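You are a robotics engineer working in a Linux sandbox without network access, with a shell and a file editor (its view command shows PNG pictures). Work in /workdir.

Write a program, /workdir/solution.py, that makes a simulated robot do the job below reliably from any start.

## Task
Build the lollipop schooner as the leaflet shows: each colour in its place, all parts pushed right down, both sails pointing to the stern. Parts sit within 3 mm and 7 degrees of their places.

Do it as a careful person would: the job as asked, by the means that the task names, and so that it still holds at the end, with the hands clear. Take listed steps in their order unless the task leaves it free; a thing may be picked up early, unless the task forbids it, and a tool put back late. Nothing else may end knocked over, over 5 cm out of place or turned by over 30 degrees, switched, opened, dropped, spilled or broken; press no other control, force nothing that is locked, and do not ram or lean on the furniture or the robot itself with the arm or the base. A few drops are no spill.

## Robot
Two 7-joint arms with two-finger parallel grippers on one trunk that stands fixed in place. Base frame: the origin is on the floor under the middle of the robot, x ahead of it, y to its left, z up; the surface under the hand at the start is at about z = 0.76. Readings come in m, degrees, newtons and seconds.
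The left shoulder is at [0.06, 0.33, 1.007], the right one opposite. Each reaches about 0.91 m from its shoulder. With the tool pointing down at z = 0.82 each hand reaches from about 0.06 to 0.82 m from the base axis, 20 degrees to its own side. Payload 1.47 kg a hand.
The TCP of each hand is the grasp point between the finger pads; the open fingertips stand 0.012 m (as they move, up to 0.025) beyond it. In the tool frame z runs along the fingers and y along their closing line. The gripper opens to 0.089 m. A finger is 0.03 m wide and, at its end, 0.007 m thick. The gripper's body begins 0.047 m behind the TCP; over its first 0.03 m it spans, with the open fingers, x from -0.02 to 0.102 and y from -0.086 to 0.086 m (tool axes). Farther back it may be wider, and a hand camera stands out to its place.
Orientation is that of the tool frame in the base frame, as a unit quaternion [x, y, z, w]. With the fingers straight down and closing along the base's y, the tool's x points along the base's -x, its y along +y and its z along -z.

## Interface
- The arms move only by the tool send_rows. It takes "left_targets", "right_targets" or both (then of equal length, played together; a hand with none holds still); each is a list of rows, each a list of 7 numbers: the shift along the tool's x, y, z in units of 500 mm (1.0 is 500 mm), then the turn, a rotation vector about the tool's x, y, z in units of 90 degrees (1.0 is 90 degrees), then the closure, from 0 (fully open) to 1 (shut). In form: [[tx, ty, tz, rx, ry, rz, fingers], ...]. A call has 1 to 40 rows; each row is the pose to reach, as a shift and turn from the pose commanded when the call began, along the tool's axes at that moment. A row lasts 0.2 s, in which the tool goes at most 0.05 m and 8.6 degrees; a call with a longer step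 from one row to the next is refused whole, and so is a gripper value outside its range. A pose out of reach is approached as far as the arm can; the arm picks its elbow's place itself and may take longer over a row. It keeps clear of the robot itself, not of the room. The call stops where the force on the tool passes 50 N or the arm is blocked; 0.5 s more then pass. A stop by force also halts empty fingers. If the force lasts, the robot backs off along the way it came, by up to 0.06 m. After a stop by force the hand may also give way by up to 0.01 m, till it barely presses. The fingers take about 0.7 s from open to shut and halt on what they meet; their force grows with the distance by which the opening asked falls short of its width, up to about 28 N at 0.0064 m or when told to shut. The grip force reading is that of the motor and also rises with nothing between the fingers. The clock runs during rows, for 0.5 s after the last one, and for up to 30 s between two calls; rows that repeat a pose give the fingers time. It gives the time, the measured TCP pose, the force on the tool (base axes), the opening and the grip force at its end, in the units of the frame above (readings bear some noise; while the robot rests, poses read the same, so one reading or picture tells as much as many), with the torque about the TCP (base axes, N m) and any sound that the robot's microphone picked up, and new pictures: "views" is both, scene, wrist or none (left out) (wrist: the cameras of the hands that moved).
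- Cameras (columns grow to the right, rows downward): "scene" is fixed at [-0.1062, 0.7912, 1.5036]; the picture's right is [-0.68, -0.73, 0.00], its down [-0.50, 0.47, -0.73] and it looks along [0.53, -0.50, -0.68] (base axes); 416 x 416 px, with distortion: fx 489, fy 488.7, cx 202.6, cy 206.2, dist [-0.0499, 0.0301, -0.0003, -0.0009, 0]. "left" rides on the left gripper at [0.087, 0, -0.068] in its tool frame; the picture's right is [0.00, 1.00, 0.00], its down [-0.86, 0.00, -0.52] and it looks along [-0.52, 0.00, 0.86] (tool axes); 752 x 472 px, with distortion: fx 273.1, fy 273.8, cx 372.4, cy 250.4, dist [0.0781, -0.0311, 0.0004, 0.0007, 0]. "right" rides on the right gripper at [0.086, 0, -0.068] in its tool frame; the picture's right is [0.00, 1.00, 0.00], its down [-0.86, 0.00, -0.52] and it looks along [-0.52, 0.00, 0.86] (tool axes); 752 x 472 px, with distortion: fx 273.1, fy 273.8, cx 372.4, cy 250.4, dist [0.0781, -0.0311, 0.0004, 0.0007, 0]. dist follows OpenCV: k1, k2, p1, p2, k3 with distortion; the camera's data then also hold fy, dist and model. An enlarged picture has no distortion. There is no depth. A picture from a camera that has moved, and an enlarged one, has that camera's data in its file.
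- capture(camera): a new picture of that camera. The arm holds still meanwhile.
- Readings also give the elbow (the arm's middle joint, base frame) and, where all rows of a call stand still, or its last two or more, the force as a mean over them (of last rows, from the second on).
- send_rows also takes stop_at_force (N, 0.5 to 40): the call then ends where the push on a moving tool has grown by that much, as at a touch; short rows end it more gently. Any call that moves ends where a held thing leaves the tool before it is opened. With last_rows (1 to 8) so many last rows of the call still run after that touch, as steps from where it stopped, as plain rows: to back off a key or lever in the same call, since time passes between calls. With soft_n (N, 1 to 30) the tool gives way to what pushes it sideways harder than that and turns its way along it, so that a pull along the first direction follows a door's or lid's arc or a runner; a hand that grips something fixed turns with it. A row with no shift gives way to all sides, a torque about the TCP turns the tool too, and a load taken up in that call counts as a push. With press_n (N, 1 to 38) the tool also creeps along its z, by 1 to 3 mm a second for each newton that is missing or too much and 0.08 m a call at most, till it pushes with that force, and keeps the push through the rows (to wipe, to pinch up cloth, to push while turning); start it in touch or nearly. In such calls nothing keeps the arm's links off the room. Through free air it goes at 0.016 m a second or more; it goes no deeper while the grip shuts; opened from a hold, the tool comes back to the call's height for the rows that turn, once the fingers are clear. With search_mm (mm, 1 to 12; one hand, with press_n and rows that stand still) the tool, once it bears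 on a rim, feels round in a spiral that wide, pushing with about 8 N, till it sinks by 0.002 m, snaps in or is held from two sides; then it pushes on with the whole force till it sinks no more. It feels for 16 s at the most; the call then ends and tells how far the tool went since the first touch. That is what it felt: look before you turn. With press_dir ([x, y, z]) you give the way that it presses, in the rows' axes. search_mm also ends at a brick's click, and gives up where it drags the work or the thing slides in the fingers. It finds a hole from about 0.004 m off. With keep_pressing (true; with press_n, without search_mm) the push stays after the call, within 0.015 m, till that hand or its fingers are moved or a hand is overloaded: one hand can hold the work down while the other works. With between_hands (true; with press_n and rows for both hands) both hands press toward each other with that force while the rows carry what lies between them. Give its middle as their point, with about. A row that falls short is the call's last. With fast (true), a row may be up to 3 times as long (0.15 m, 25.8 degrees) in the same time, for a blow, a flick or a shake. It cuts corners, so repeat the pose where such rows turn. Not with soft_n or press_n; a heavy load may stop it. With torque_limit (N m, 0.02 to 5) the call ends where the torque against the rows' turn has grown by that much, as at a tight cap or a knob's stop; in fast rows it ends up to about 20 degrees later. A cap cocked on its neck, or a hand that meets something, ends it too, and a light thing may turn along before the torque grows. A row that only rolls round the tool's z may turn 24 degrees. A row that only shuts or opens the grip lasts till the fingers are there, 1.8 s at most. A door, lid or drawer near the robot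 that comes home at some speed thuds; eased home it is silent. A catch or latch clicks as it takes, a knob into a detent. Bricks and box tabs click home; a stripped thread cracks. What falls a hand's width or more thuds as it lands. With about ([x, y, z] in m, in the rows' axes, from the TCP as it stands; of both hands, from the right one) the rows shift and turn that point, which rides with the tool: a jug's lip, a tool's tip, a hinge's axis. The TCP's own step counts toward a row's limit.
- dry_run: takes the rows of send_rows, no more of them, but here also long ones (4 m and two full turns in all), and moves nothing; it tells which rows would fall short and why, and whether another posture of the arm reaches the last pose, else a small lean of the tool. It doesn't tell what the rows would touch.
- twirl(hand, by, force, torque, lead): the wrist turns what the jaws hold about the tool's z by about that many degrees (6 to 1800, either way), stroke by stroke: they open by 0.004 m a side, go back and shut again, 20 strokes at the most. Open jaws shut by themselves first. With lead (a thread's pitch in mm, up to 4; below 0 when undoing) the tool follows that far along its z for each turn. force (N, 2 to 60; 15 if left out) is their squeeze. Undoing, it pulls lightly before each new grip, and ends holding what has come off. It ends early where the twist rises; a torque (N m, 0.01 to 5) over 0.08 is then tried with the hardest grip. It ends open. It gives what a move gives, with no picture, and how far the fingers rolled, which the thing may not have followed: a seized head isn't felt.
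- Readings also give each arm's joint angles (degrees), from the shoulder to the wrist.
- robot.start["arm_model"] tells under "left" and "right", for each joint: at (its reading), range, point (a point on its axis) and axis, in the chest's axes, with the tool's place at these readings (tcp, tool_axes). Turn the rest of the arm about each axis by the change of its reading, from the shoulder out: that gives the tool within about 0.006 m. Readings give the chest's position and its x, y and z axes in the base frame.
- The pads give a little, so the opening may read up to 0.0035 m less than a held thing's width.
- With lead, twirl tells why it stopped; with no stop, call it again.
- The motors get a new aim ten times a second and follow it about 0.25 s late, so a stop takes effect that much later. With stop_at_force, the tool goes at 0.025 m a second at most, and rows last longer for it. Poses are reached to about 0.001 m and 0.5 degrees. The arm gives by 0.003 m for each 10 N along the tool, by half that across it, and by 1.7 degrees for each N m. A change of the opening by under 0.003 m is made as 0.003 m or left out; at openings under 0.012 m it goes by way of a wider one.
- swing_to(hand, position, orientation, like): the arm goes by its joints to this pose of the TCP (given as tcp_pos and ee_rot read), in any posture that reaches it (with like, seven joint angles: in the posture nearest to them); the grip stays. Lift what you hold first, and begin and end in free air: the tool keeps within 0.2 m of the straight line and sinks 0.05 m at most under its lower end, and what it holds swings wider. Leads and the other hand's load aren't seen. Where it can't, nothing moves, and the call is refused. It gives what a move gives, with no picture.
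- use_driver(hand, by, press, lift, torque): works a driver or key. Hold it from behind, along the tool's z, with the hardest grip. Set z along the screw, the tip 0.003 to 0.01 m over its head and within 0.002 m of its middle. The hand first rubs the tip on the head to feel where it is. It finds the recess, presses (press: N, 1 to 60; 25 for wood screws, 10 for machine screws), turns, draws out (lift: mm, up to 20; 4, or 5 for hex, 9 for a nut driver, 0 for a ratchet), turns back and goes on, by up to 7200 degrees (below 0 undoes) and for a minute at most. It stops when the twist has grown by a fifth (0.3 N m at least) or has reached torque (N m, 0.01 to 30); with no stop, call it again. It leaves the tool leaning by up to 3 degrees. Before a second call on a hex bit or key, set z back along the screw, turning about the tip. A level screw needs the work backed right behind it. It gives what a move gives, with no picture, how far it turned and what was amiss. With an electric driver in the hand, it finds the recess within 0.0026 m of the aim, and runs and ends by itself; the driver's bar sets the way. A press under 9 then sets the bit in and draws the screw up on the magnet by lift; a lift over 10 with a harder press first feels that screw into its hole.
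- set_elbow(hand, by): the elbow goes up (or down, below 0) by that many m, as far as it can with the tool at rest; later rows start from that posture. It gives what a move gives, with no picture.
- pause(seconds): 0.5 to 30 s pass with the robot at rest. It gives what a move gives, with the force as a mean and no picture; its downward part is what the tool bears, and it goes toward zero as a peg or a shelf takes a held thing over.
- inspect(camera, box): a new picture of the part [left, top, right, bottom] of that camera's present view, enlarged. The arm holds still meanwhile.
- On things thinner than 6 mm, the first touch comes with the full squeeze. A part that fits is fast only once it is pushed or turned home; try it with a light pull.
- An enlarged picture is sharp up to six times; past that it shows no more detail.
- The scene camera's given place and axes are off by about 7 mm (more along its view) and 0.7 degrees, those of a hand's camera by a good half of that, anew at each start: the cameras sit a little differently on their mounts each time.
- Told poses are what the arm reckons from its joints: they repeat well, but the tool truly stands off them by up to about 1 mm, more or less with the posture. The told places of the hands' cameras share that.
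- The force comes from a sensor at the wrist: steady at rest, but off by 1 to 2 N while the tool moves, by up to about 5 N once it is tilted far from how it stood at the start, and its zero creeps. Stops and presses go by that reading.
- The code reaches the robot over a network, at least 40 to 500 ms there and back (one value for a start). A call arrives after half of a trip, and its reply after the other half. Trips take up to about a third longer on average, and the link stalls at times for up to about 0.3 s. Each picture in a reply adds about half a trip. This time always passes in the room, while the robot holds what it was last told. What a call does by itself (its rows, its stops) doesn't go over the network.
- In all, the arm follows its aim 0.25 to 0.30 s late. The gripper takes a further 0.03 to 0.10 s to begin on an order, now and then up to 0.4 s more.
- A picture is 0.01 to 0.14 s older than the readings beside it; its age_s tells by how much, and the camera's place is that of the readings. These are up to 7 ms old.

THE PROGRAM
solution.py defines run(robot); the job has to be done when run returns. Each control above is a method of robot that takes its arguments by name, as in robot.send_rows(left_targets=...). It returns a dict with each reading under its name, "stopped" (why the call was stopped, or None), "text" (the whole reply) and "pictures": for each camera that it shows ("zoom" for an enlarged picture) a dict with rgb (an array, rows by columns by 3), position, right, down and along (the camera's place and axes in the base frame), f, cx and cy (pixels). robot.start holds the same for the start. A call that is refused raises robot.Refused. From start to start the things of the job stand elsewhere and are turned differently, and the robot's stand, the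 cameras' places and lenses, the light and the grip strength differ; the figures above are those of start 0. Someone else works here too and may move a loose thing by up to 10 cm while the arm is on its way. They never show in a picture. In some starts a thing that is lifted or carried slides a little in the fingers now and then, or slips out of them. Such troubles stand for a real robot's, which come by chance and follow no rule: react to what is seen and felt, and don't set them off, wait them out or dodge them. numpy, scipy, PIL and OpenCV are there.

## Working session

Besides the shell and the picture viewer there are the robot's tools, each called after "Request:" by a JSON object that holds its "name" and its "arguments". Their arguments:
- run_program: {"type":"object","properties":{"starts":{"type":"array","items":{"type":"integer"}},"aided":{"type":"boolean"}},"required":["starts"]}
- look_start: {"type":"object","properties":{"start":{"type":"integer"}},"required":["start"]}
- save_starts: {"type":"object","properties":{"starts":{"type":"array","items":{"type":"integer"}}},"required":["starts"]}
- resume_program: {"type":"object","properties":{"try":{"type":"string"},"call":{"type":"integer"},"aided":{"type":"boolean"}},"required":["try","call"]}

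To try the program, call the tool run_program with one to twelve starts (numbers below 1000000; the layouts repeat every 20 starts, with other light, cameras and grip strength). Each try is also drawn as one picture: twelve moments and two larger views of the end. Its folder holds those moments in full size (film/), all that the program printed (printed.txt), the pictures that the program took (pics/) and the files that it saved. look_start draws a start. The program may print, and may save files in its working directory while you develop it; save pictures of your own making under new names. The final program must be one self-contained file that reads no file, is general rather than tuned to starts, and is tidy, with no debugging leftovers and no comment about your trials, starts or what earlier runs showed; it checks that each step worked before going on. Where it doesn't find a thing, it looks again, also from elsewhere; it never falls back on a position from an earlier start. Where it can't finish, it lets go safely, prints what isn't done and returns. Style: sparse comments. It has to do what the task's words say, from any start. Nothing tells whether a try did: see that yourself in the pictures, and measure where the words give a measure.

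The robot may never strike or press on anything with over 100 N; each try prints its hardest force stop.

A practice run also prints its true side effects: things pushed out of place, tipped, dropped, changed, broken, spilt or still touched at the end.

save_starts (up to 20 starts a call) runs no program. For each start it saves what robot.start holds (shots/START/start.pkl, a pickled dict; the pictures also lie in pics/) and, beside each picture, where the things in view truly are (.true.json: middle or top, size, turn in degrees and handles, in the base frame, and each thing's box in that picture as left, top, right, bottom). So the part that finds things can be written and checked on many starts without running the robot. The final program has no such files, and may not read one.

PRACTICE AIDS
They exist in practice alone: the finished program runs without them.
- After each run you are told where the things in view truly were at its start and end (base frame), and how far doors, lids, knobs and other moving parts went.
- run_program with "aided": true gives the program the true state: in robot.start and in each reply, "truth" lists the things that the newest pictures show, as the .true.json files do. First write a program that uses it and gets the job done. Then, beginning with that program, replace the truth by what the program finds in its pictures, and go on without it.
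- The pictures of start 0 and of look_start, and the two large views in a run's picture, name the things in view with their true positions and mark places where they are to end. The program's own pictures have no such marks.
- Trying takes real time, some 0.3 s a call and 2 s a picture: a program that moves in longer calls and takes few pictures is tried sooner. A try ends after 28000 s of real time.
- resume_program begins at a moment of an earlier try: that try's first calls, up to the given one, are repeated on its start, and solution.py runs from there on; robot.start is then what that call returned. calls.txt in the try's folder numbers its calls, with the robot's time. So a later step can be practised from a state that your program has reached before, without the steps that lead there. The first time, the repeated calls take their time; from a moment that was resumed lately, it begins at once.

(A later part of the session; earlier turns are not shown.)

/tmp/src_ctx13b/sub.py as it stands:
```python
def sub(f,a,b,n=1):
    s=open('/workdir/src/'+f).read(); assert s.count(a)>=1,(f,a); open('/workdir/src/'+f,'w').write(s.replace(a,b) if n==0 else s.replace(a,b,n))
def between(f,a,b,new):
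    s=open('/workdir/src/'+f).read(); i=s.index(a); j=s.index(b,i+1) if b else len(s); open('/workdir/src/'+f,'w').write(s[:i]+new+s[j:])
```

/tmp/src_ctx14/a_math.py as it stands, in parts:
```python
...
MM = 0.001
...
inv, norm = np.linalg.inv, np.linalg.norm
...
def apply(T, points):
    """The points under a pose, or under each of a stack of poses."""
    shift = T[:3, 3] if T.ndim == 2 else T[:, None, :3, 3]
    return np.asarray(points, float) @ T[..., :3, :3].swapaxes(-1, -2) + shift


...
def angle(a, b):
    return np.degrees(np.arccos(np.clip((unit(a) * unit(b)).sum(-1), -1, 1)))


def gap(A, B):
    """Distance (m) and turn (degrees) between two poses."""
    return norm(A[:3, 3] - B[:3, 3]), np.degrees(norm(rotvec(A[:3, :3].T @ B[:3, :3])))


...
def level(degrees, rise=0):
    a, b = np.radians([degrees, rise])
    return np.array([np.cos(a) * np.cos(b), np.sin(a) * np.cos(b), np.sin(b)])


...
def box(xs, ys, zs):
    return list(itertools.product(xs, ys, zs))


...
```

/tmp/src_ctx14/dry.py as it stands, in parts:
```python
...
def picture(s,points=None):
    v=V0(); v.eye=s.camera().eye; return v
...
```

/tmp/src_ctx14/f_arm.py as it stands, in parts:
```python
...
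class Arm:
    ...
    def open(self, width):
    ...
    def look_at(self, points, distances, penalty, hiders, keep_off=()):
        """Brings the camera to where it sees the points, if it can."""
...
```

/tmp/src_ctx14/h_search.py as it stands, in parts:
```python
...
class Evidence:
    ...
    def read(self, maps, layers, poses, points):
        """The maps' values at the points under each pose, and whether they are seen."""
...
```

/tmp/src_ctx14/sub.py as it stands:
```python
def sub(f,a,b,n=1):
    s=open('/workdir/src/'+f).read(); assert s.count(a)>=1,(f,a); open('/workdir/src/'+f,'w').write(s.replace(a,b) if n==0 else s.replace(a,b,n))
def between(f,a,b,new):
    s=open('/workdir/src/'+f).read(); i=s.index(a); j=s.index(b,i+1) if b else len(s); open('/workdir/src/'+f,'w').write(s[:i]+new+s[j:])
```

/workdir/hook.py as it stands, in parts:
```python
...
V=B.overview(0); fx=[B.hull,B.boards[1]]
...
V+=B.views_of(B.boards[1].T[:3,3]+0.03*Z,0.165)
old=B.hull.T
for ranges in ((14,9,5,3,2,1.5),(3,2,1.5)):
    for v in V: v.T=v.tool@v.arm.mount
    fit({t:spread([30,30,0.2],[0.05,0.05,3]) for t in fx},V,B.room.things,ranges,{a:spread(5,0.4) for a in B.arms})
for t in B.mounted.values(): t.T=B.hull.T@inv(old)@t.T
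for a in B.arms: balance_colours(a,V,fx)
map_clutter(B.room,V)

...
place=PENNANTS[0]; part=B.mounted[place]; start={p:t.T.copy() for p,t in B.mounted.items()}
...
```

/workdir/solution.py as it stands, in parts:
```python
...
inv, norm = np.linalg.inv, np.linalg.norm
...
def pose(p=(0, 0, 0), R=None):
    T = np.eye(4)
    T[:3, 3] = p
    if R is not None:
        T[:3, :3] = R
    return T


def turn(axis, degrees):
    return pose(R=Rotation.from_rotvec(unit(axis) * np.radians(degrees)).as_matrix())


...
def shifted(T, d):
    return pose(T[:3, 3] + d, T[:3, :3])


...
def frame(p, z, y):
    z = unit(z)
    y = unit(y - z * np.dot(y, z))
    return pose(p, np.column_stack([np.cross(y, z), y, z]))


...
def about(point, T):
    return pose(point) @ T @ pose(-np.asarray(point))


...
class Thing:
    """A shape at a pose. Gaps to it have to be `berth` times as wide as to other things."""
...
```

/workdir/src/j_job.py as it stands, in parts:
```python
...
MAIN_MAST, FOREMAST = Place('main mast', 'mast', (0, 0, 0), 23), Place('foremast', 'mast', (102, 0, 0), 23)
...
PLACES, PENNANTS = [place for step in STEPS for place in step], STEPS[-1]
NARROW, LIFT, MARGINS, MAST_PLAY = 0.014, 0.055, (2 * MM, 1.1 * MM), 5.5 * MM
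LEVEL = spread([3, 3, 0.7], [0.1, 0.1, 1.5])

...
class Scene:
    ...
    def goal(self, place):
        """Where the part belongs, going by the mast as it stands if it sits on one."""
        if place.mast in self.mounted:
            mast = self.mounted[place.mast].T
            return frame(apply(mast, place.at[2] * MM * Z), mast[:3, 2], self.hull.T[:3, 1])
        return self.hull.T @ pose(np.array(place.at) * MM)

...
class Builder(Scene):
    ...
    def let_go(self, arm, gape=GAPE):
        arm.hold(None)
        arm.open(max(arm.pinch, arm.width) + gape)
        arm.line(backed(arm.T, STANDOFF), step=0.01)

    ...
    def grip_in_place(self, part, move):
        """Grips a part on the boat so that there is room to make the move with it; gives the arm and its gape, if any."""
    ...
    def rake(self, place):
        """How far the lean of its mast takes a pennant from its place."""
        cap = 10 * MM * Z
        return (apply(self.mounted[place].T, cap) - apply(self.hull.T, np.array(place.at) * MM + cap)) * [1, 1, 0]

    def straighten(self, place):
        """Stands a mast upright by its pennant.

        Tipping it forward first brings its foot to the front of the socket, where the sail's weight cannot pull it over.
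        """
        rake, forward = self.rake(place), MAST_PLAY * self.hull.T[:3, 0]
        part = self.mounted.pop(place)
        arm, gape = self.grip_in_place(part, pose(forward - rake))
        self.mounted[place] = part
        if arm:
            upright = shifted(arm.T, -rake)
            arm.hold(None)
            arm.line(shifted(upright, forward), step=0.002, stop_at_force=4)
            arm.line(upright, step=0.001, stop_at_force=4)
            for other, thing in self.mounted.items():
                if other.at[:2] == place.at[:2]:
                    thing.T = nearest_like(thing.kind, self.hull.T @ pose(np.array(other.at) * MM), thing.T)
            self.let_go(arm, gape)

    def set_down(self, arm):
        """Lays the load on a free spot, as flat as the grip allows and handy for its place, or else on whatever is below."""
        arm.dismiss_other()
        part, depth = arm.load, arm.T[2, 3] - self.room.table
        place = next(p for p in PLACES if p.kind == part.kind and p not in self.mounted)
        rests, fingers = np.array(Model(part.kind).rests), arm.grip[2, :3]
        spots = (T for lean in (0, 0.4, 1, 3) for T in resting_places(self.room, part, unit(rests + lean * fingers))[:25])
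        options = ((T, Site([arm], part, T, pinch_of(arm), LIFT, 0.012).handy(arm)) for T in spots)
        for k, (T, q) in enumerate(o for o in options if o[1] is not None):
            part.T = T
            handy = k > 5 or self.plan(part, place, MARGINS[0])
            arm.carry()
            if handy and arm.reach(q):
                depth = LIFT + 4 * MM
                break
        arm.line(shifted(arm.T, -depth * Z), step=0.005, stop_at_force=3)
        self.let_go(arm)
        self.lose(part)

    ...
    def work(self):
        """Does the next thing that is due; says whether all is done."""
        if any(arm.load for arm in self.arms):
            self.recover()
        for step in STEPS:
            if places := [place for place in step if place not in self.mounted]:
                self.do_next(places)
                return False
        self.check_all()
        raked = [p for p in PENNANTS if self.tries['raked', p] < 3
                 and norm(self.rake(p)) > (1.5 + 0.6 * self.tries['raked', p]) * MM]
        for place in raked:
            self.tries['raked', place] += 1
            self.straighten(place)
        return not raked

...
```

View /workdir/v/a.jpg

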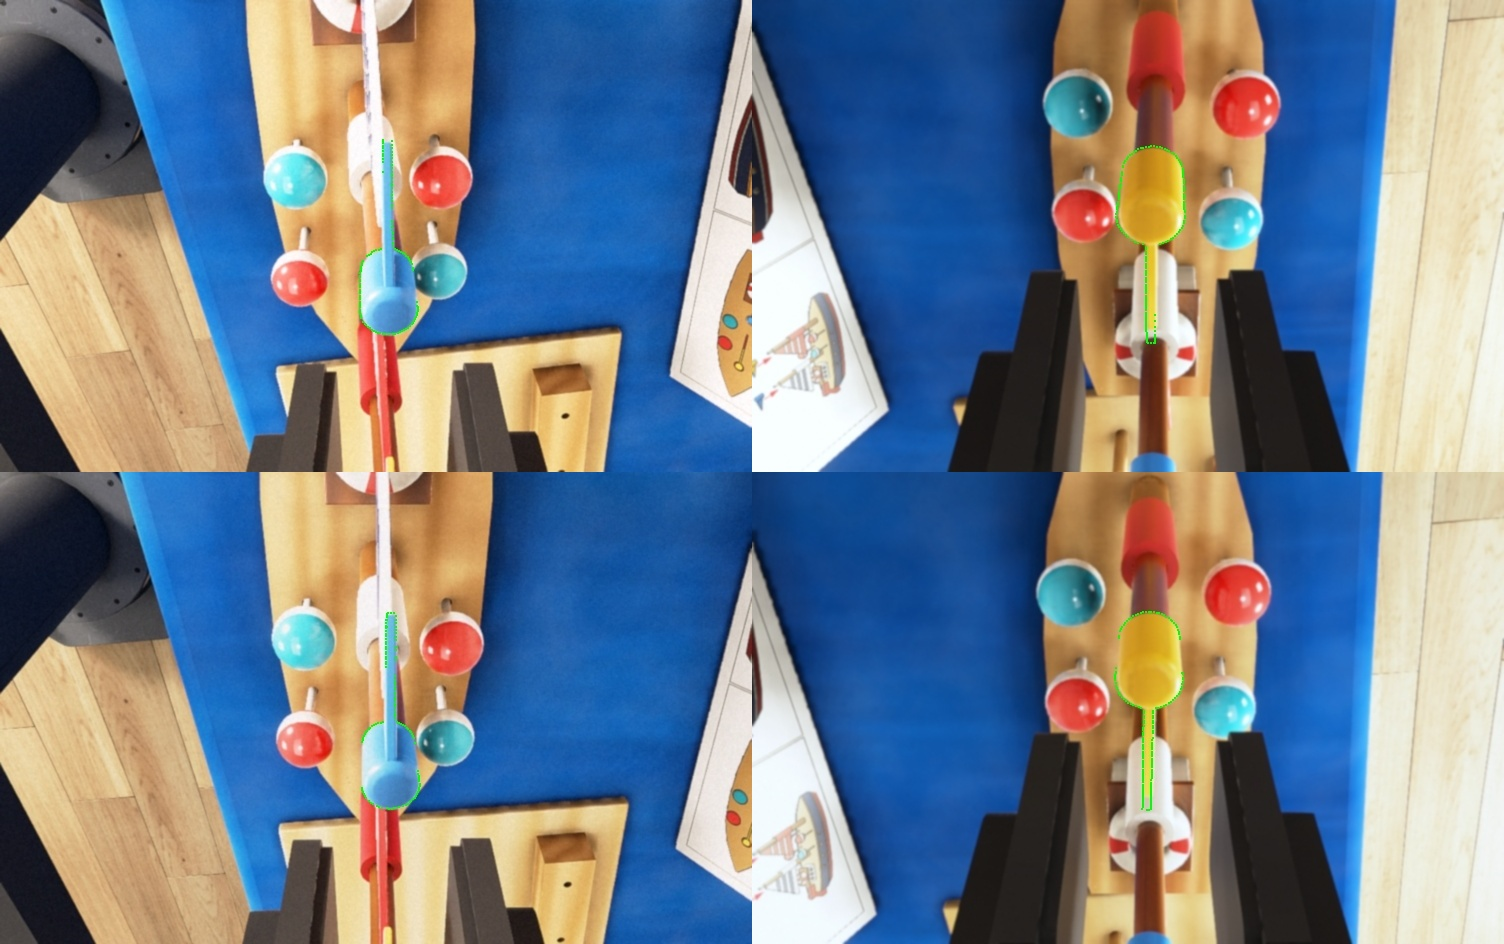

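```bash
cd /workdir && python3 - <<'E'
s=open('hook.py').read()
s=s.replace("old=B.hull.T\n","""old=B.hull.T
deck=apply(B.hull.T,MM*np.array(box((-124,25,174),(-50,50),(1,))))
for a,bs in zip(B.arms,((120,),(240,300,180))):
    for b in bs:
        if a.look_at(deck,(0.27,0.33,0.4),lambda w:(angle(w,level(b,55))/25)**2,fx): V.append(a.picture(deck))
""").replace("for t in B.mounted.values(): t.T=B.hull.T@inv(old)@t.T\n","for t in B.mounted.values(): t.T=B.hull.T@inv(old)@t.T\nlog('CAL',[gap(a.mount,a.told_mount) for a in B.arms],[a.told_mount[:3,3]*1e3 for a in B.arms])\n")
open('hook.py','w').write(s)
E
```

```text
(no output)
```

Request:
{"name": "resume_program", "arguments": {"try": "058_start235", "call": 458, "aided": true}}

```text
start 235: the program ran to its end; ended at 1104 s after 239 calls; force stops 0; side effects: none; picture: runs/063_start235/film.png
truly, at the start (base frame, m): boat hull middle [0.475, 0.145, 0.789], turned -95.0 degrees; mast middle [0.435, 0.488, 0.867], turned -88.0 degrees; red sail middle [0.583, 0.405, 0.817], turned -88.0 degrees; yellow pennant middle [0.544, 0.529, 0.779], turned -113.0 degrees; mast middle [0.438, 0.413, 0.867], turned -88.0 degrees; white sail middle [0.518, 0.413, 0.817], turned -88.0 degrees; blue pennant middle [0.415, 0.379, 0.779], turned -176.0 degrees; red lollipop middle [0.669, -0.127, 0.769], turned -155.0 degrees; teal lollipop middle [0.647, -0.189, 0.774], turned -86.0 degrees; teal lollipop middle [0.662, -0.309, 0.773], turned 130.0 degrees; red lollipop middle [0.52, -0.203, 0.778], turned -138.0 degrees; white cabin middle [0.526, -0.104, 0.786], turned 42.0 degrees; small lifebuoy middle [0.387, -0.157, 0.773], turned -30.0 degrees; red rudder middle [0.527, -0.263, 0.775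], turned 25.0 degrees; rigging board middle [0.506, 0.47, 0.782], turned -88.0 degrees; striped menu card middle [0.744, 0.506, 0.802], turned -55.0 degrees
truly, at the end (base frame, m): boat hull middle [0.474, 0.145, 0.789], turned -95.0 degrees; mast middle [0.468, 0.071, 0.881], turned -151.0 degrees; red sail middle [0.471, 0.103, 0.904], turned -95.0 degrees; yellow pennant middle [0.47, 0.09, 0.969], turned -95.0 degrees; mast middle [0.476, 0.172, 0.881], turned -111.0 degrees; white sail middle [0.467, 0.213, 0.903], turned -77.0 degrees; blue pennant middle [0.472, 0.19, 0.969], turned -78.0 degrees; red lollipop middle [0.437, 0.102, 0.825], turned -69.0 degrees; teal lollipop middle [0.503, 0.097, 0.825], turned 166.0 degrees; teal lollipop middle [0.443, 0.152, 0.825], turned 41.0 degrees; red lollipop middle [0.506, 0.145, 0.825], turned 129.0 degrees; white cabin middle [0.481, 0.228, 0.827], turned 85.0 degrees; small lifebuoy middle [0.482, 0.227, 0.842], turned 85.0 degrees; red rudder middle [0.486, 0.295, 0.799], turned -92.0 degrees; schooner leaflet middle [0.77, 0.13, 0.893], turned -90.0 degrees; side plate middle [0.48, -0.59, 0.77], turned -90.0 degrees
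calls 217 time 1104 real 395 cpu 17
```

```bash
cd /workdir && grep  "TRUE\|RAKE\|GRIP\|STOP\|Error\|SOUND\|CAL\|look_again" runs/063_start235/log.txt | cut -c1-220
```

```text
  26   835 CAL [(np.float64(0.00465353776154362), np.float64(0.5940865414198341)), (np.float64(0.007647193964049212), np.float64(0.5745891084132491))] [array([ 86.7,   0.4, -67.9]), array([ 86.2,   0. , -68.6])]
  38   857 RAKE [-4.8  0.3  0. ]
  41   864 fit17 look_again blue pennant sup 0.74/193 moved[-0.3  0.3  0.1] 0.5deg err[ 0.9 -0.2  0.9] tilt 4/5
  43   868 GRIP [-5.9  0.  27.7] [[1.0, -0.02, 0.05], [-0.02, -1.0, 0.05], [0.05, -0.05, -1.0]]
  47   875 TRUE A F[-0.4 -0.2  0.3] [-0.3 -0.6  0.1] blue -0.7,0.3 y0; whit -0.9,1.1 y-1; yell -4.4,0.9 y0; red  -3.4,0.7 y0; boat -0.0,0.0 y0
  58   889 TRUE B F[-0.2  0.2  0.1] [-0.3 -0.6  0.2] blue -0.6,-0.7 y3; whit -0.7,-0.9 y1; yell -5.4,0.8 y0; red  -3.4,0.7 y0; boat -0.0,0.0 y0
  69   904 TRUE C F[-0.5  0.1 -0.1] [-0.3 -0.8 -0.1] blue -0.5,-1.7 y6; whit -0.8,0.1 y1; yell -5.4,0.8 y0; red  -3.4,0.7 y0; boat -0.0,0.0 y0
  80   919 TRUE D F[-0.3  0.3  3. ] [-0.4 -0.6  2.8] blue -0.3,-3.7 y13; whit -0.6,-1.9 y3; yell -5.4,0.8 y0; red  -3.4,0.7 y0; boat -0.0,0.0 y0
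  91   934 TRUE A F[-0.5  0.5  0.8] [-0.6 -0.5  0.1] blue -1.2,-4.7 y18; whit -1.9,2.0 y-2; yell -5.4,0.8 y0; red  -3.4,0.7 y0; boat -0.0,0.0 y0
 102   949 TRUE B F[-0.4  0.4  0.8] [-0.2 -0.4  0.3] blue -0.3,-4.7 y18; whit -0.9,2.1 y-3; yell -5.4,0.8 y0; red  -3.4,0.7 y0; boat -0.0,0.0 y0
 113   964 TRUE C F[0.  0.  0.3] [-0.2 -0.5  0.2] blue -0.3,-4.7 y18; whit -1.0,3.1 y-3; yell -5.4,0.8 y0; red  -3.4,0.7 y0; boat -0.0,0.0 y0
 124   979 TRUE D F[-0.4  0.5  0.6] [-0.4 -0.5  0.1] blue -0.3,-4.7 y17; whit -1.1,4.1 y-5; yell -5.4,0.8 y0; red  -3.4,0.7 y0; boat -0.0,0.0 y0
 135   993 TRUE A F[-0.2  0.4  3. ] [-0.8 -0.3  2.8] blue -3.2,-4.9 y17; whit -3.0,3.0 y-4; yell -5.4,0.8 y0; red  -3.4,0.7 y0; boat -0.0,0.0 y0
 146  1008 TRUE B F[-0.4  0.3  0.8] [-0.2 -0.6  0.2] blue -0.7,0.3 y-1; whit -0.9,1.1 y-1; yell -5.4,0.8 y0; red  -3.4,0.7 y0; boat -0.0,0.0 y0
 157  1023 TRUE C F[-0.4  0.2  0.3] [-0.2 -0.5  0.1] blue -0.6,-0.7 y2; whit -0.8,0.1 y1; yell -5.4,0.8 y0; red  -3.4,0.7 y0; boat -0.0,0.0 y0
 168  1038 TRUE D F[-0.5  0.1  0.3] [-0.2 -0.6  0.2] blue -1.5,-1.8 y6; whit -1.5,-2.9 y4; yell -5.4,0.8 y0; red  -3.4,0.7 y0; boat -0.0,0.0 y0
 179  1053 TRUE A F[-0.2  0.3  0.3] [-0.1 -0.8  0.1] blue -2.3,-3.8 y11; whit -2.3,-5.0 y7; yell -5.4,0.8 y0; red  -3.4,0.7 y0; boat -0.0,0.0 y0
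 190  1068 TRUE B F[-0.2  0.2  0.2] [-0.2 -0.8  0.2] blue -1.2,-4.7 y15; whit -1.2,-6.9 y10; yell -5.4,0.8 y0; red  -3.4,0.7 y0; boat -0.0,0.0 y0
 201  1083 TRUE C F[0.  0.1 0.7] [ 0.  -1.1  0.3] blue -2.2,-5.8 y16; whit -1.1,-7.9 y10; yell -5.4,0.8 y0; red  -3.4,0.7 y0; boat -0.0,0.0 y0
 212  1098 TRUE D F[-0.3  0.9  2.7] [-0.3 -0.3  2.7] blue -2.2,-5.8 y17; whit -0.7,-11.9 y16; yell -5.4,0.8 y0; red  -3.4,0.7 y0; boat -0.0,0.0 y0
 217  1104 TRUE end blue -3.2,-5.9 y17; whit -0.6,-12.9 y18; yell -5.4,0.8 y0; red  -3.4,0.7 y0; boat -0.0,0.0 y0
```

```bash
cd /workdir && python3 - <<'E'
exec(open('/workdir/src/sub.py').read())
s=open('src/j_job.py').read()
a=s.index("        rake, forward = self.rake(place), MAST_PLAY"); b=s.index("    def set_down")
sub('j_job.py',s[a:b],'''        rake, forward = self.rake(place), self.hull.T[:3, 0]
        part, foot = self.mounted.pop(place), self.goal(place.mast)[:3, 3]
        arm, gape = self.grip_in_place(part, pose(MAST_PLAY * forward - rake))
        if arm:
            upright = shifted(arm.T, -rake)
            arm.line(shifted(upright, MAST_PLAY * forward), step=0.002, stop_at_force=4)
            arm.line(shifted(upright, -0.8 * MM * forward), step=0.001, stop_at_force=4)
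            self.let_go(arm, gape)
            righting = about(foot, turn(np.cross(rake, Z), np.degrees(norm(rake) / norm(part.middle - foot))))
            for other, thing in self.mounted.items():
                if place.mast in (other, other.mast):
                    thing.T = righting @ thing.T
        self.mounted[place] = part

''')
sub('j_job.py','5.5 * MM\n','6 * MM\n')
sub('j_job.py','''        raked = [p for p in PENNANTS if self.tries['raked', p] < 3
                 and norm(self.rake(p)) > (1.5 + 0.6 * self.tries['raked', p]) * MM]
''','''        raked = [p for p in PENNANTS if norm(self.rake(p)) > (1.8, 2.3, 2.6, np.inf)[self.tries['raked', p]] * MM]
''')
E
mv hook.py /tmp/hook_lean.py; ./build.sh; awk 'length>130' solution.py; grep -n "DBG\|DEV" solution.py; python3 - <<'E'
import solution as S, numpy as np
from solution import *
class A:
    def __init__(s): s.T=frame([0.4,0,0.99],-Z,Y); s.pinch=s.width=0.014; s.load=None
    def line(s,T,**k): print('line',np.round((T-s.T0)[:3,3]*1e3,1),k); s.T=T
B=Builder.__new__(Builder); B.tries=collections.Counter(); B.hull=Thing('hull',pose([0.4,0,0.81])@turn(Z,-90))
B.mounted={p:Thing(p.kind,B.hull.T@pose(np.array(p.at)*MM)) for p in PLACES}
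for p,t in B.mounted.items():
    if MAIN_MAST in (p,p.mast): t.T=about(B.hull.T[:3,3],turn(B.hull.T[:3,1],-1.6))@t.T
a=A(); a.T0=a.T; B.grip_in_place=lambda part,move:(a,0.007); B.let_go=lambda *k:None
print([B.rake(p)*1e3 for p in PENNANTS]); B.straighten(PENNANTS[0])
print([(p.name,round(float(angle(t.T[:3,2],Z)),2)) for p,t in B.mounted.items() if p.mast or p.kind=='mast'])
E
diff /tmp/solution_058.py solution.py
```

```text
[array([ 0.       ,  4.4674622, -0.       ]), array([0., 0., 0.])]
line [  0.  -10.5   0. ] {'step': 0.002, 'stop_at_force': 4}
line [ 0.  -3.7  0. ] {'step': 0.001, 'stop_at_force': 4}
[('main mast', 0.01), ('foremast', 0.0), ('mainsail', 0.01), ('foresail', 0.0), ('fore pennant', 0.0), ('main pennant', 1.6)]
1848,1849c1848,1849
< PLACES = [place for step in STEPS for place in step]
< NARROW, LIFT, MARGINS = 0.014, 0.055, (2 * MM, 1.1 * MM)
---
> PLACES, PENNANTS = [place for step in STEPS for place in step], STEPS[-1]
> NARROW, LIFT, MARGINS, MAST_PLAY = 0.014, 0.055, (2 * MM, 1.1 * MM), 6 * MM
2344,2345c2344,2345
<     def adjust(self, part, place):
<         """Turns and pushes home a part that is on its guide already; says whether there was a way to take it."""
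---
>     def grip_in_place(self, part, move):
>         """Grips a part on the boat so that there is room to make the move with it; gives the arm and its gape, if any."""
2347d2346
<         way_home = nearest_like(part.kind, self.goal(place), part.T) @ inv(part.T)
2349c2348
<             T = way_home @ choice.poses[0]
---
>             T = move @ choice.poses[0]
2351,2357c2350,2385
<                 arm = self.grip(part, site, choice)
<                 self.lower(arm, place, nearest_like(part.kind, self.goal(place), part.T) @ inv(arm.grip))
<                 self.mounted[place] = part
<                 self.let_go(arm, site.gape)
<                 self.verify(arm, place)
<                 return True
<         return False
---
>                 return self.grip(part, site, choice), site.gape
>         return None, None
> 
>     def adjust(self, part, place):
>         """Turns and pushes home a part that is on its guide already; says whether there was a way to take it."""
>         arm, gape = self.grip_in_place(part, nearest_like(part.kind, self.goal(place), part.T) @ inv(part.T))
>         if arm:
>             self.lower(arm, place, nearest_like(part.kind, self.goal(place), part.T) @ inv(arm.grip))
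>             self.mounted[place] = part
>             self.let_go(arm, gape)
>             self.verify(arm, place)
>         return arm is not None
> 
>     def rake(self, place):
>         """How far the lean of its mast takes a pennant from its place."""
>         cap = 10 * MM * Z
>         return (apply(self.mounted[place].T, cap) - apply(self.hull.T, np.array(place.at) * MM + cap)) * [1, 1, 0]
> 
>     def straighten(self, place):
>         """Stands a mast upright by its pennant.
> 
>         Tipping it forward first brings its foot to the front of the socket, where the sail's weight cannot pull it over.
>         """
>         rake, forward = self.rake(place), self.hull.T[:3, 0]
>         part, foot = self.mounted.pop(place), self.goal(place.mast)[:3, 3]
>         arm, gape = self.grip_in_place(part, pose(MAST_PLAY * forward - rake))
>         if arm:
>             upright = shifted(arm.T, -rake)
>             arm.line(shifted(upright, MAST_PLAY * forward), step=0.002, stop_at_force=4)
>             arm.line(shifted(upright, -0.8 * MM * forward), step=0.001, stop_at_force=4)
>             self.let_go(arm, gape)
>             righting = about(foot, turn(np.cross(rake, Z), np.degrees(norm(rake) / norm(part.middle - foot))))
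>             for other, thing in self.mounted.items():
>                 if place.mast in (other, other.mast):
>                     thing.T = righting @ thing.T
>         self.mounted[place] = part
2478c2506,2510
<         return True
---
>         raked = [p for p in PENNANTS if norm(self.rake(p)) > (1.8, 2.3, 2.6, np.inf)[self.tries['raked', p]] * MM]
>         for place in raked:
>             self.tries['raked', place] += 1
>             self.straighten(place)
>         return not raked
2500a2533
>         undone += [f'standing the {p.mast.name} upright' for p in PENNANTS if p in self.mounted and norm(self.rake(p)) > 3 * MM]
```

Request:
{"name": "run_program", "arguments": {"starts": [240,241,242,243,244,245,246,247,248,249]}}

```text
start 240: the program ran to its end; ended at 850 s after 467 calls; force stops 0; side effects: none; picture: runs/064_start240/film.png
truly, at the start (base frame, m): boat hull middle [0.454, 0.245, 0.789], turned 10.0 degrees; mast middle [0.381, 0.524, 0.867], turned -88.0 degrees; red sail middle [0.529, 0.442, 0.817], turned -88.0 degrees; yellow pennant middle [0.411, 0.579, 0.779], turned -171.0 degrees; mast middle [0.383, 0.449, 0.867], turned -88.0 degrees; white sail middle [0.463, 0.45, 0.817], turned -88.0 degrees; blue pennant middle [0.332, 0.612, 0.779], turned -73.0 degrees; red lollipop middle [0.502, 0.009, 0.782], turned -16.0 degrees; teal lollipop middle [0.484, -0.072, 0.778], turned -14.0 degrees; teal lollipop middle [0.494, -0.095, 0.778], turned 170.0 degrees; red lollipop middle [0.528, -0.125, 0.811], turned -89.0 degrees; white cabin middle [0.425, 0.023, 0.786], turned 24.0 degrees; small lifebuoy middle [0.456, -0.139, 0.775], turned 69.0 degrees; red rudder middle [0.401, -0.076, 0.775],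 turned -105.0 degrees; lollipop board middle [0.453, -0.096, 0.785], turned -89.0 degrees; schooner leaflet middle [0.72, 0.18, 0.893], turned -90.0 degrees
truly, at the end (base frame, m): boat hull middle [0.454, 0.245, 0.789], turned 10.0 degrees; mast middle [0.429, 0.241, 0.881], turned -119.0 degrees; red sail middle [0.498, 0.252, 0.904], turned 11.0 degrees; yellow pennant middle [0.512, 0.256, 0.969], turned 8.0 degrees; mast middle [0.529, 0.258, 0.881], turned -114.0 degrees; white sail middle [0.388, 0.232, 0.904], turned 12.0 degrees; blue pennant middle [0.412, 0.237, 0.97], turned 10.0 degrees; red lollipop middle [0.505, 0.22, 0.825], turned -46.0 degrees; teal lollipop middle [0.456, 0.213, 0.825], turned 153.0 degrees; teal lollipop middle [0.493, 0.285, 0.825], turned -38.0 degrees; red lollipop middle [0.446, 0.277, 0.825], turned 126.0 degrees; white cabin middle [0.372, 0.231, 0.827], turned 10.0 degrees; small lifebuoy middle [0.372, 0.231, 0.842], turned -170.0 degrees; red rudder middle [0.306, 0.219, 0.799], turned 10.0 degrees; rigging board middle [0.451, 0.507, 0.782], turned -88.0 degrees; side plate middle [0.43, -0.54, 0.77], turned -90.0 degrees
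The schooner is built.

start 241: the program ran to its end; ended at 1097 s after 502 calls; force stops 0; side effects: none; picture: runs/064_start241/film.png
truly, at the start (base frame, m): boat hull middle [0.417, 0.192, 0.789], turned 62.0 degrees; mast middle [0.38, 0.527, 0.867], turned -93.0 degrees; red sail middle [0.519, 0.432, 0.817], turned -93.0 degrees; yellow pennant middle [0.417, 0.597, 0.779], turned -124.0 degrees; mast middle [0.375, 0.452, 0.867], turned -93.0 degrees; white sail middle [0.455, 0.445, 0.817], turned -93.0 degrees; blue pennant middle [0.418, 0.656, 0.77], turned -2.0 degrees; red lollipop middle [0.576, -0.015, 0.782], turned 177.0 degrees; teal lollipop middle [0.507, -0.091, 0.782], turned -170.0 degrees; teal lollipop middle [0.57, -0.219, 0.778], turned 15.0 degrees; red lollipop middle [0.498, -0.137, 0.778], turned -9.0 degrees; white cabin middle [0.365, -0.151, 0.786], turned -90.0 degrees; small lifebuoy middle [0.463, -0.244, 0.775], turned -144.0 degrees; red rudder middle [0.468, -0.015, 0.775], turned 53.0 degrees; rigging board middle [0.448, 0.503, 0.782], turned -93.0 degrees; lollipop board middle [0.462, -0.115, 0.785], turned -90.0 degrees
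truly, at the end (base frame, m): boat hull middle [0.417, 0.192, 0.789], turned 62.0 degrees; mast middle [0.453, 0.259, 0.881], turned -131.0 degrees; red sail middle [0.438, 0.231, 0.904], turned 62.0 degrees; yellow pennant middle [0.445, 0.245, 0.969], turned 61.0 degrees; mast middle [0.405, 0.17, 0.881], turned -130.0 degrees; white sail middle [0.386, 0.132, 0.904], turned 63.0 degrees; blue pennant middle [0.397, 0.155, 0.97], turned 61.0 degrees; red lollipop middle [0.386, 0.206, 0.825], turned 124.0 degrees; teal lollipop middle [0.444, 0.173, 0.825], turned 160.0 degrees; teal lollipop middle [0.408, 0.248, 0.825], turned -144.0 degrees; red lollipop middle [0.466, 0.216, 0.825], turned -171.0 degrees; white cabin middle [0.378, 0.119, 0.827], turned -118.0 degrees; small lifebuoy middle [0.378, 0.119, 0.842], turned 151.0 degrees; red rudder middle [0.345, 0.06, 0.799], turned 61.0 degrees; side plate middle [0.43, -0.54, 0.77], turned -90.0 degrees; rigging board middle [0.449, 0.503, 0.782], turned -93.0 degrees
Trouble: the main pennant does not sit right.
The schooner is built.

start 242: the program ran to its end; ended at 2033 s after 1000 calls; force stops 0; side effects: none; picture: runs/064_start242/film.png
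truly, at the start (base frame, m): boat hull middle [0.497, 0.251, 0.789], turned -102.0 degrees; mast middle [0.418, 0.584, 0.867], turned -89.0 degrees; red sail middle [0.565, 0.5, 0.817], turned -89.0 degrees; yellow pennant middle [0.442, 0.453, 0.779], turned 44.0 degrees; mast middle [0.42, 0.509, 0.867], turned -89.0 degrees; white sail middle [0.5, 0.508, 0.817], turned -89.0 degrees; blue pennant middle [0.449, 0.585, 0.779], turned 101.0 degrees; red lollipop middle [0.618, 0.041, 0.782], turned -174.0 degrees; teal lollipop middle [0.548, -0.026, 0.782], turned 7.0 degrees; teal lollipop middle [0.558, -0.181, 0.782], turned -143.0 degrees; red lollipop middle [0.621, -0.117, 0.79], turned 167.0 degrees; white cabin middle [0.379, 0.036, 0.783], turned 94.0 degrees; small lifebuoy middle [0.421, -0.083, 0.775], turned 166.0 degrees; red rudder middle [0.509, 0.058, 0.774], turned 4.0 degrees; rigging board middle [0.489, 0.565, 0.782], turned -89.0 degrees; lollipop board middle [0.512, -0.065, 0.785], turned -90.0 degrees
truly, at the end (base frame, m): boat hull middle [0.496, 0.251, 0.789], turned -102.0 degrees; mast middle [0.481, 0.176, 0.881], turned -135.0 degrees; red sail middle [0.487, 0.207, 0.904], turned -102.0 degrees; yellow pennant middle [0.484, 0.193, 0.969], turned -101.0 degrees; mast middle [0.501, 0.277, 0.881], turned -121.0 degrees; white sail middle [0.51, 0.318, 0.904], turned -102.0 degrees; blue pennant middle [0.577, 0.372, 0.765], turned -127.0 degrees; red lollipop middle [0.455, 0.214, 0.825], turned -164.0 degrees; teal lollipop middle [0.464, 0.259, 0.825], turned 80.0 degrees; red lollipop middle [0.528, 0.248, 0.825], turned 140.0 degrees; white cabin middle [0.513, 0.332, 0.827], turned 78.0 degrees; small lifebuoy middle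 [0.513, 0.332, 0.842], turned -101.0 degrees; red rudder middle [0.526, 0.397, 0.799], turned -102.0 degrees; rigging board middle [0.488, 0.564, 0.782], turned -89.0 degrees; side plate middle [0.48, -0.49, 0.77], turned -90.0 degrees
Trouble: the left arm was stopped on its way.
Trouble: the yellow pennant did not come along.
Trouble: no hold on the blue pennant.
Trouble: the blue pennant is the other way up.
Trouble: the blue pennant is the other way up.
Trouble: the blue pennant is the other way up.
Trouble: the main pennant does not sit right.
Trouble: the blue pennant is not where it was.
Trouble: the blue pennant is not where it was.
Trouble: the blue pennant cannot be taken.
Trouble: the blue pennant cannot be taken.
Trouble: the blue pennant is not where it was.
Trouble: the blue pennant is not where it was.
Trouble: no hold on the blue pennant.
Trouble: no hold on the blue pennant.
Trouble: the blue pennant is not where it was.
Trouble: the blue pennant cannot be taken.
Trouble: the blue pennant is not where it was.
Trouble: no hold on the blue pennant.
Trouble: the blue pennant cannot be taken.
Trouble: the blue pennant is not where it was.
Trouble: the blue pennant is not where it was.
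Not done: main pennant.

start 243: the program ran to its end; ended at 1229 s after 546 calls; force stops 0; side effects: none; picture: runs/064_start243/film.png
truly, at the start (base frame, m): boat hull middle [0.514, 0.2, 0.789], turned -95.0 degrees; mast middle [0.385, 0.534, 0.867], turned -92.0 degrees; red sail middle [0.527, 0.44, 0.817], turned -92.0 degrees; yellow pennant middle [0.46, 0.664, 0.765], turned 0.0 degrees; mast middle [0.382, 0.459, 0.867], turned -92.0 degrees; white sail middle [0.462, 0.453, 0.817], turned -92.0 degrees; blue pennant middle [0.479, 0.604, 0.779], turned -24.0 degrees; red lollipop middle [0.492, 0.062, 0.773], turned 51.0 degrees; teal lollipop middle [0.617, -0.105, 0.769], turned -38.0 degrees; teal lollipop middle [0.497, -0.209, 0.782], turned 4.0 degrees; red lollipop middle [0.562, -0.125, 0.791], turned 85.0 degrees; white cabin middle [0.366, -0.007, 0.786], turned -136.0 degrees; small lifebuoy middle [0.367, -0.214, 0.775], turned 69.0 degrees; red rudder middle [0.468, -0.057, 0.775], turned -32.0 degrees; rigging board middle [0.455, 0.511, 0.782], turned -92.0 degrees; lollipop board middle [0.462, -0.115, 0.785], turned -90.0 degrees
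truly, at the end (base frame, m): boat hull middle [0.513, 0.2, 0.789], turned -95.0 degrees; mast middle [0.516, 0.225, 0.881], turned -128.0 degrees; red sail middle [0.51, 0.155, 0.905], turned -95.0 degrees; yellow pennant middle [0.508, 0.14, 0.97], turned -93.0 degrees; mast middle [0.507, 0.123, 0.881], turned -120.0 degrees; white sail middle [0.521, 0.267, 0.904], turned -98.0 degrees; blue pennant middle [0.517, 0.242, 0.97], turned -94.0 degrees; red lollipop middle [0.478, 0.157, 0.825], turned 141.0 degrees; teal lollipop middle [0.543, 0.151, 0.825], turned 21.0 degrees; teal lollipop middle [0.481, 0.206, 0.825], turned 118.0 degrees; red lollipop middle [0.547, 0.2, 0.825], turned 122.0 degrees; white cabin middle [0.52, 0.283, 0.827], turned -95.0 degrees; small lifebuoy middle [0.521, 0.283, 0.842], turned 176.0 degrees; red rudder middle [0.526, 0.349, 0.799], turned -95.0 degrees; rigging board middle [0.455, 0.511, 0.782], turned -92.0 degrees; side plate middle [0.43, -0.54, 0.77], turned -90.0 degrees
Trouble: the teal lollipop cannot be passed to the other hand.
The schooner is built.

start 244: the program ran to its end; ended at 1007 s after 519 calls; force stops 0; side effects: none; picture: runs/064_start244/film.png
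truly, at the start (base frame, m): boat hull middle [0.476, 0.263, 0.789], turned -92.0 degrees; mast middle [0.392, 0.585, 0.867], turned -90.0 degrees; red sail middle [0.537, 0.497, 0.817], turned -90.0 degrees; yellow pennant middle [0.456, 0.607, 0.779], turned -81.0 degrees; mast middle [0.392, 0.51, 0.867], turned -90.0 degrees; white sail middle [0.472, 0.507, 0.817], turned -90.0 degrees; blue pennant middle [0.423, 0.672, 0.779], turned -147.0 degrees; red lollipop middle [0.499, 0.039, 0.782], turned -25.0 degrees; teal lollipop middle [0.568, -0.033, 0.79], turned 12.0 degrees; teal lollipop middle [0.57, -0.199, 0.773], turned -48.0 degrees; red lollipop middle [0.488, -0.127, 0.782], turned 164.0 degrees; white cabin middle [0.367, 0.057, 0.786], turned -128.0 degrees; small lifebuoy middle [0.368, -0.171, 0.775], turned -27.0 degrees; red rudder middle [0.475, -0.175, 0.775], turned -89.0 degrees; rigging board middle [0.462, 0.565, 0.782], turned -90.0 degrees; lollipop board middle [0.462, -0.065, 0.785], turned -90.0 degrees
truly, at the end (base frame, m): boat hull middle [0.536, 0.223, 0.789], turned -89.0 degrees; mast middle [0.538, 0.146, 0.881], turned -88.0 degrees; red sail middle [0.538, 0.179, 0.904], turned -90.0 degrees; yellow pennant middle [0.537, 0.164, 0.97], turned -90.0 degrees; mast middle [0.536, 0.249, 0.881], turned -121.0 degrees; white sail middle [0.534, 0.291, 0.904], turned -87.0 degrees; blue pennant middle [0.535, 0.266, 0.969], turned -87.0 degrees; red lollipop middle [0.568, 0.227, 0.825], turned 43.0 degrees; teal lollipop middle [0.569, 0.179, 0.825], turned 75.0 degrees; teal lollipop middle [0.504, 0.225, 0.825], turned 110.0 degrees; red lollipop middle [0.504, 0.178, 0.825], turned 147.0 degrees; white cabin middle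 [0.535, 0.305, 0.827], turned -89.0 degrees; small lifebuoy middle [0.535, 0.306, 0.842], turned 91.0 degrees; red rudder middle [0.534, 0.372, 0.799], turned -89.0 degrees; rigging board middle [0.462, 0.565, 0.782], turned -90.0 degrees; side plate middle [0.43, -0.49, 0.77], turned -90.0 degrees
Trouble: the left arm was stopped on its way.
Trouble: the red lollipop is not where it was.
The schooner is built.

start 245: the program ran to its end; ended at 962 s after 491 calls; force stops 0; side effects: none; picture: runs/064_start245/film.png
truly, at the start (base frame, m): boat hull middle [0.553, 0.074, 0.789], turned 5.0 degrees; mast middle [0.492, 0.385, 0.867], turned -90.0 degrees; red sail middle [0.637, 0.297, 0.817], turned -90.0 degrees; yellow pennant middle [0.467, 0.432, 0.779], turned 173.0 degrees; mast middle [0.492, 0.31, 0.867], turned -90.0 degrees; white sail middle [0.572, 0.307, 0.817], turned -90.0 degrees; blue pennant middle [0.413, 0.288, 0.764], turned 51.0 degrees; red lollipop middle [0.591, -0.142, 0.774], turned 178.0 degrees; teal lollipop middle [0.712, -0.221, 0.769], turned -153.0 degrees; teal lollipop middle [0.725, -0.283, 0.769], turned 83.0 degrees; red lollipop middle [0.595, -0.277, 0.782], turned 180.0 degrees; white cabin middle [0.465, -0.171, 0.786], turned -149.0 degrees; small lifebuoy middle [0.574, -0.377, 0.775], turned 15.0 degrees; red rudder middle [0.458, -0.317, 0.775], turned -78.0 degrees; rigging board middle [0.562, 0.365, 0.782], turned -90.0 degrees; lollipop board middle [0.562, -0.265, 0.785], turned -90.0 degrees
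truly, at the end (base frame, m): boat hull middle [0.553, 0.074, 0.789], turned 6.0 degrees; mast middle [0.63, 0.081, 0.881], turned -118.0 degrees; red sail middle [0.598, 0.079, 0.904], turned 5.0 degrees; yellow pennant middle [0.613, 0.079, 0.969], turned 7.0 degrees; mast middle [0.528, 0.071, 0.881], turned -118.0 degrees; white sail middle [0.486, 0.065, 0.904], turned 8.0 degrees; blue pennant middle [0.511, 0.069, 0.97], turned 6.0 degrees; red lollipop middle [0.548, 0.107, 0.825], turned 86.0 degrees; teal lollipop middle [0.595, 0.11, 0.825], turned 44.0 degrees; teal lollipop middle [0.553, 0.041, 0.825], turned -80.0 degrees; red lollipop middle [0.601, 0.045, 0.825], turned -122.0 degrees; white cabin middle [0.47, 0.066, 0.827], turned -175.0 degrees; small lifebuoy middle [0.47, 0.066, 0.842], turned 5.0 degrees; red rudder middle [0.404, 0.06, 0.799], turned 5.0 degrees; side plate middle [0.53, -0.69, 0.77], turned -90.0 degrees; rigging board middle [0.562, 0.365, 0.782], turned -90.0 degrees
Trouble: the right arm was stopped on its way.
The schooner is built.

start 246: the program ran to its end; ended at 851 s after 448 calls; force stops 0; side effects: none; picture: runs/064_start246/film.png
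truly, at the start (base frame, m): boat hull middle [0.454, 0.104, 0.789], turned -173.0 degrees; mast middle [0.38, 0.364, 0.867], turned -86.0 degrees; red sail middle [0.531, 0.287, 0.817], turned -86.0 degrees; yellow pennant middle [0.423, 0.371, 0.779], turned 81.0 degrees; mast middle [0.385, 0.29, 0.867], turned -86.0 degrees; white sail middle [0.465, 0.292, 0.817], turned -86.0 degrees; blue pennant middle [0.407, 0.468, 0.779], turned 76.0 degrees; red lollipop middle [0.493, -0.161, 0.782], turned 178.0 degrees; teal lollipop middle [0.496, -0.244, 0.782], turned -164.0 degrees; teal lollipop middle [0.574, -0.356, 0.782], turned 161.0 degrees; red lollipop middle [0.536, -0.294, 0.811], turned -90.0 degrees; white cabin middle [0.346, -0.367, 0.786], turned -22.0 degrees; small lifebuoy middle [0.37, -0.169, 0.775], turned 61.0 degrees; red rudder middle [0.575, -0.264, 0.775], turned 138.0 degrees; lollipop board middle [0.462, -0.265, 0.785], turned -90.0 degrees; rigging board middle [0.452, 0.349, 0.782], turned -86.0 degrees
truly, at the end (base frame, m): boat hull middle [0.454, 0.104, 0.789], turned -173.0 degrees; mast middle [0.378, 0.094, 0.881], turned -129.0 degrees; red sail middle [0.409, 0.098, 0.905], turned -173.0 degrees; yellow pennant middle [0.394, 0.096, 0.97], turned -173.0 degrees; mast middle [0.479, 0.107, 0.881], turned -115.0 degrees; white sail middle [0.521, 0.111, 0.904], turned -174.0 degrees; blue pennant middle [0.497, 0.109, 0.969], turned -173.0 degrees; red lollipop middle [0.405, 0.131, 0.825], turned 3.0 degrees; teal lollipop middle [0.452, 0.136, 0.825], turned 64.0 degrees; teal lollipop middle [0.414, 0.065, 0.825], turned 152.0 degrees; red lollipop middle [0.461, 0.072, 0.825], turned 81.0 degrees; white cabin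 middle [0.536, 0.114, 0.827], turned -172.0 degrees; small lifebuoy middle [0.536, 0.114, 0.842], turned -173.0 degrees; red rudder middle [0.603, 0.123, 0.8], turned -173.0 degrees; side plate middle [0.43, 0.79, 0.77], turned -90.0 degrees; side plate middle [0.43, -0.69, 0.77], turned -90.0 degrees
The schooner is built.

start 247: the program ran to its end; ended at 764 s after 404 calls; force stops 0; side effects: none; picture: runs/064_start247/film.png
truly, at the start (base frame, m): boat hull middle [0.427, 0.098, 0.789], turned -112.0 degrees; mast middle [0.392, 0.435, 0.867], turned -90.0 degrees; red sail middle [0.537, 0.348, 0.817], turned -90.0 degrees; yellow pennant middle [0.335, 0.497, 0.779], turned -51.0 degrees; mast middle [0.392, 0.36, 0.867], turned -90.0 degrees; white sail middle [0.472, 0.358, 0.817], turned -90.0 degrees; blue pennant middle [0.479, 0.529, 0.779], turned -141.0 degrees; red lollipop middle [0.577, -0.121, 0.79], turned -157.0 degrees; teal lollipop middle [0.571, -0.248, 0.79], turned 74.0 degrees; teal lollipop middle [0.486, -0.355, 0.778], turned 91.0 degrees; red lollipop middle [0.437, -0.292, 0.778], turned -136.0 degrees; white cabin middle [0.348, -0.203, 0.786], turned 60.0 degrees; small lifebuoy middle [0.466, -0.11, 0.775], turned -31.0 degrees; red rudder middle [0.405, -0.13, 0.775], turned 18.0 degrees; rigging board middle [0.462, 0.415, 0.782], turned -90.0 degrees; schooner leaflet middle [0.72, 0.08, 0.893], turned -90.0 degrees
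truly, at the end (base frame, m): boat hull middle [0.427, 0.098, 0.789], turned -112.0 degrees; mast middle [0.436, 0.122, 0.881], turned -138.0 degrees; red sail middle [0.41, 0.057, 0.904], turned -112.0 degrees; yellow pennant middle [0.405, 0.043, 0.97], turned -112.0 degrees; mast middle [0.399, 0.027, 0.881], turned -160.0 degrees; white sail middle [0.453, 0.161, 0.904], turned -113.0 degrees; blue pennant middle [0.442, 0.138, 0.97], turned -112.0 degrees; red lollipop middle [0.458, 0.09, 0.825], turned 148.0 degrees; teal lollipop middle [0.441, 0.045, 0.825], turned 7.0 degrees; teal lollipop middle [0.397, 0.114, 0.825], turned 76.0 degrees; red lollipop middle [0.379, 0.069, 0.825], turned -160.0 degrees; white cabin middle [0.457, 0.175, 0.827], turned 68.0 degrees; small lifebuoy middle [0.457, 0.175, 0.842], turned 68.0 degrees; red rudder middle [0.482, 0.237, 0.799], turned -112.0 degrees; side plate middle [0.43, -0.64, 0.77], turned -90.0 degrees; rigging board middle [0.462, 0.415, 0.782], turned -90.0 degrees
The schooner is built.

start 248: the program ran to its end; ended at 1043 s after 495 calls; force stops 0; side effects: none; picture: runs/064_start248/film.png
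truly, at the start (base frame, m): boat hull middle [0.64, 0.055, 0.789], turned 97.0 degrees; mast middle [0.592, 0.385, 0.867], turned -90.0 degrees; red sail middle [0.737, 0.297, 0.817], turned -90.0 degrees; yellow pennant middle [0.674, 0.51, 0.77], turned -3.0 degrees; mast middle [0.592, 0.31, 0.867], turned -90.0 degrees; white sail middle [0.672, 0.307, 0.817], turned -90.0 degrees; blue pennant middle [0.557, 0.433, 0.779], turned -153.0 degrees; red lollipop middle [0.79, -0.123, 0.769], turned 21.0 degrees; teal lollipop middle [0.781, -0.238, 0.782], turned -3.0 degrees; teal lollipop middle [0.751, -0.432, 0.769], turned 116.0 degrees; red lollipop middle [0.763, -0.347, 0.792], turned 97.0 degrees; white cabin middle [0.648, -0.303, 0.786], turned 150.0 degrees; small lifebuoy middle [0.569, -0.314, 0.775], turned -31.0 degrees; red rudder middle [0.551, -0.379, 0.789], turned 97.0 degrees; lollipop board middle [0.662, -0.265, 0.785], turned -90.0 degrees; side plate middle [0.63, 0.79, 0.77], turned -90.0 degrees
truly, at the end (base frame, m): boat hull middle [0.64, 0.055, 0.789], turned 97.0 degrees; mast middle [0.643, 0.029, 0.881], turned -150.0 degrees; red sail middle [0.635, 0.099, 0.905], turned 97.0 degrees; yellow pennant middle [0.633, 0.114, 0.97], turned 96.0 degrees; mast middle [0.631, 0.131, 0.881], turned -105.0 degrees; white sail middle [0.648, -0.013, 0.904], turned 97.0 degrees; blue pennant middle [0.645, 0.012, 0.97], turned 95.0 degrees; red lollipop middle [0.668, 0.102, 0.825], turned 74.0 degrees; teal lollipop middle [0.672, 0.055, 0.825], turned -138.0 degrees; teal lollipop middle [0.601, 0.094, 0.825], turned -154.0 degrees; red lollipop middle [0.607, 0.048, 0.825], turned -141.0 degrees; white cabin middle [0.649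, -0.028, 0.827], turned 96.0 degrees; small lifebuoy middle [0.649, -0.028, 0.842], turned 6.0 degrees; red rudder middle [0.657, -0.094, 0.799], turned 98.0 degrees
The schooner is built.

start 249: the program ran to its end; ended at 1709 s after 925 calls; force stops 0; side effects: none; picture: runs/064_start249/film.png
truly, at the start (base frame, m): boat hull middle [0.443, 0.09, 0.789], turned -92.0 degrees; mast middle [0.381, 0.413, 0.867], turned -87.0 degrees; red sail middle [0.53, 0.332, 0.817], turned -87.0 degrees; yellow pennant middle [0.389, 0.521, 0.779], turned 0.0 degrees; mast middle [0.384, 0.338, 0.867], turned -87.0 degrees; white sail middle [0.464, 0.339, 0.817], turned -87.0 degrees; blue pennant middle [0.37, 0.476, 0.779], turned -50.0 degrees; red lollipop middle [0.605, -0.079, 0.769], turned -158.0 degrees; teal lollipop middle [0.536, -0.186, 0.811], turned -90.0 degrees; teal lollipop middle [0.491, -0.293, 0.782], turned -5.0 degrees; red lollipop middle [0.537, -0.245, 0.811], turned -90.0 degrees; white cabin middle [0.371, -0.113, 0.786], turned -105.0 degrees; small lifebuoy middle [0.336, -0.317, 0.773], turned -17.0 degrees; red rudder middle [0.552, -0.365, 0.771], turned -101.0 degrees; rigging board middle [0.452, 0.396, 0.782], turned -87.0 degrees; lollipop board middle [0.462, -0.215, 0.785], turned -90.0 degrees
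truly, at the end (base frame, m): boat hull middle [0.439, 0.089, 0.789], turned -94.0 degrees; mast middle [0.441, 0.116, 0.881], turned -130.0 degrees; red sail middle [0.435, 0.044, 0.904], turned -93.0 degrees; yellow pennant middle [0.434, 0.029, 0.97], turned -93.0 degrees; mast middle [0.433, 0.012, 0.881], turned -105.0 degrees; white sail middle [0.445, 0.158, 0.904], turned -95.0 degrees; blue pennant middle [0.443, 0.134, 0.969], turned -96.0 degrees; red lollipop middle [0.402, 0.048, 0.825], turned -82.0 degrees; teal lollipop middle [0.469, 0.042, 0.825], turned 176.0 degrees; teal lollipop middle [0.406, 0.095, 0.825], turned 111.0 degrees; red lollipop middle [0.473, 0.089, 0.825], turned 57.0 degrees; white cabin middle [0.446, 0.172, 0.827], turned -95.0 degrees; small lifebuoy middle [0.446, 0.171, 0.842], turned -3.0 degrees; red rudder middle [0.45, 0.239, 0.799], turned -94.0 degrees; rigging board middle [0.452, 0.396, 0.782], turned -87.0 degrees; side plate middle [0.43, -0.64, 0.77], turned -90.0 degrees
Trouble: no hold on the red lollipop.
Trouble: the blue pennant is not where it was.
Trouble: the blue pennant is the other way up.
Trouble: the main pennant does not sit right.
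Trouble: the blue pennant is not where it was.
Trouble: the blue pennant is not where it was.
Trouble: no hold on the blue pennant.
Trouble: the blue pennant is the other way up.
Trouble: the main pennant does not sit right.
Trouble: the main pennant does not go on.
Trouble: the mainsail does not sit right.
Not done: standing the main mast upright.
```

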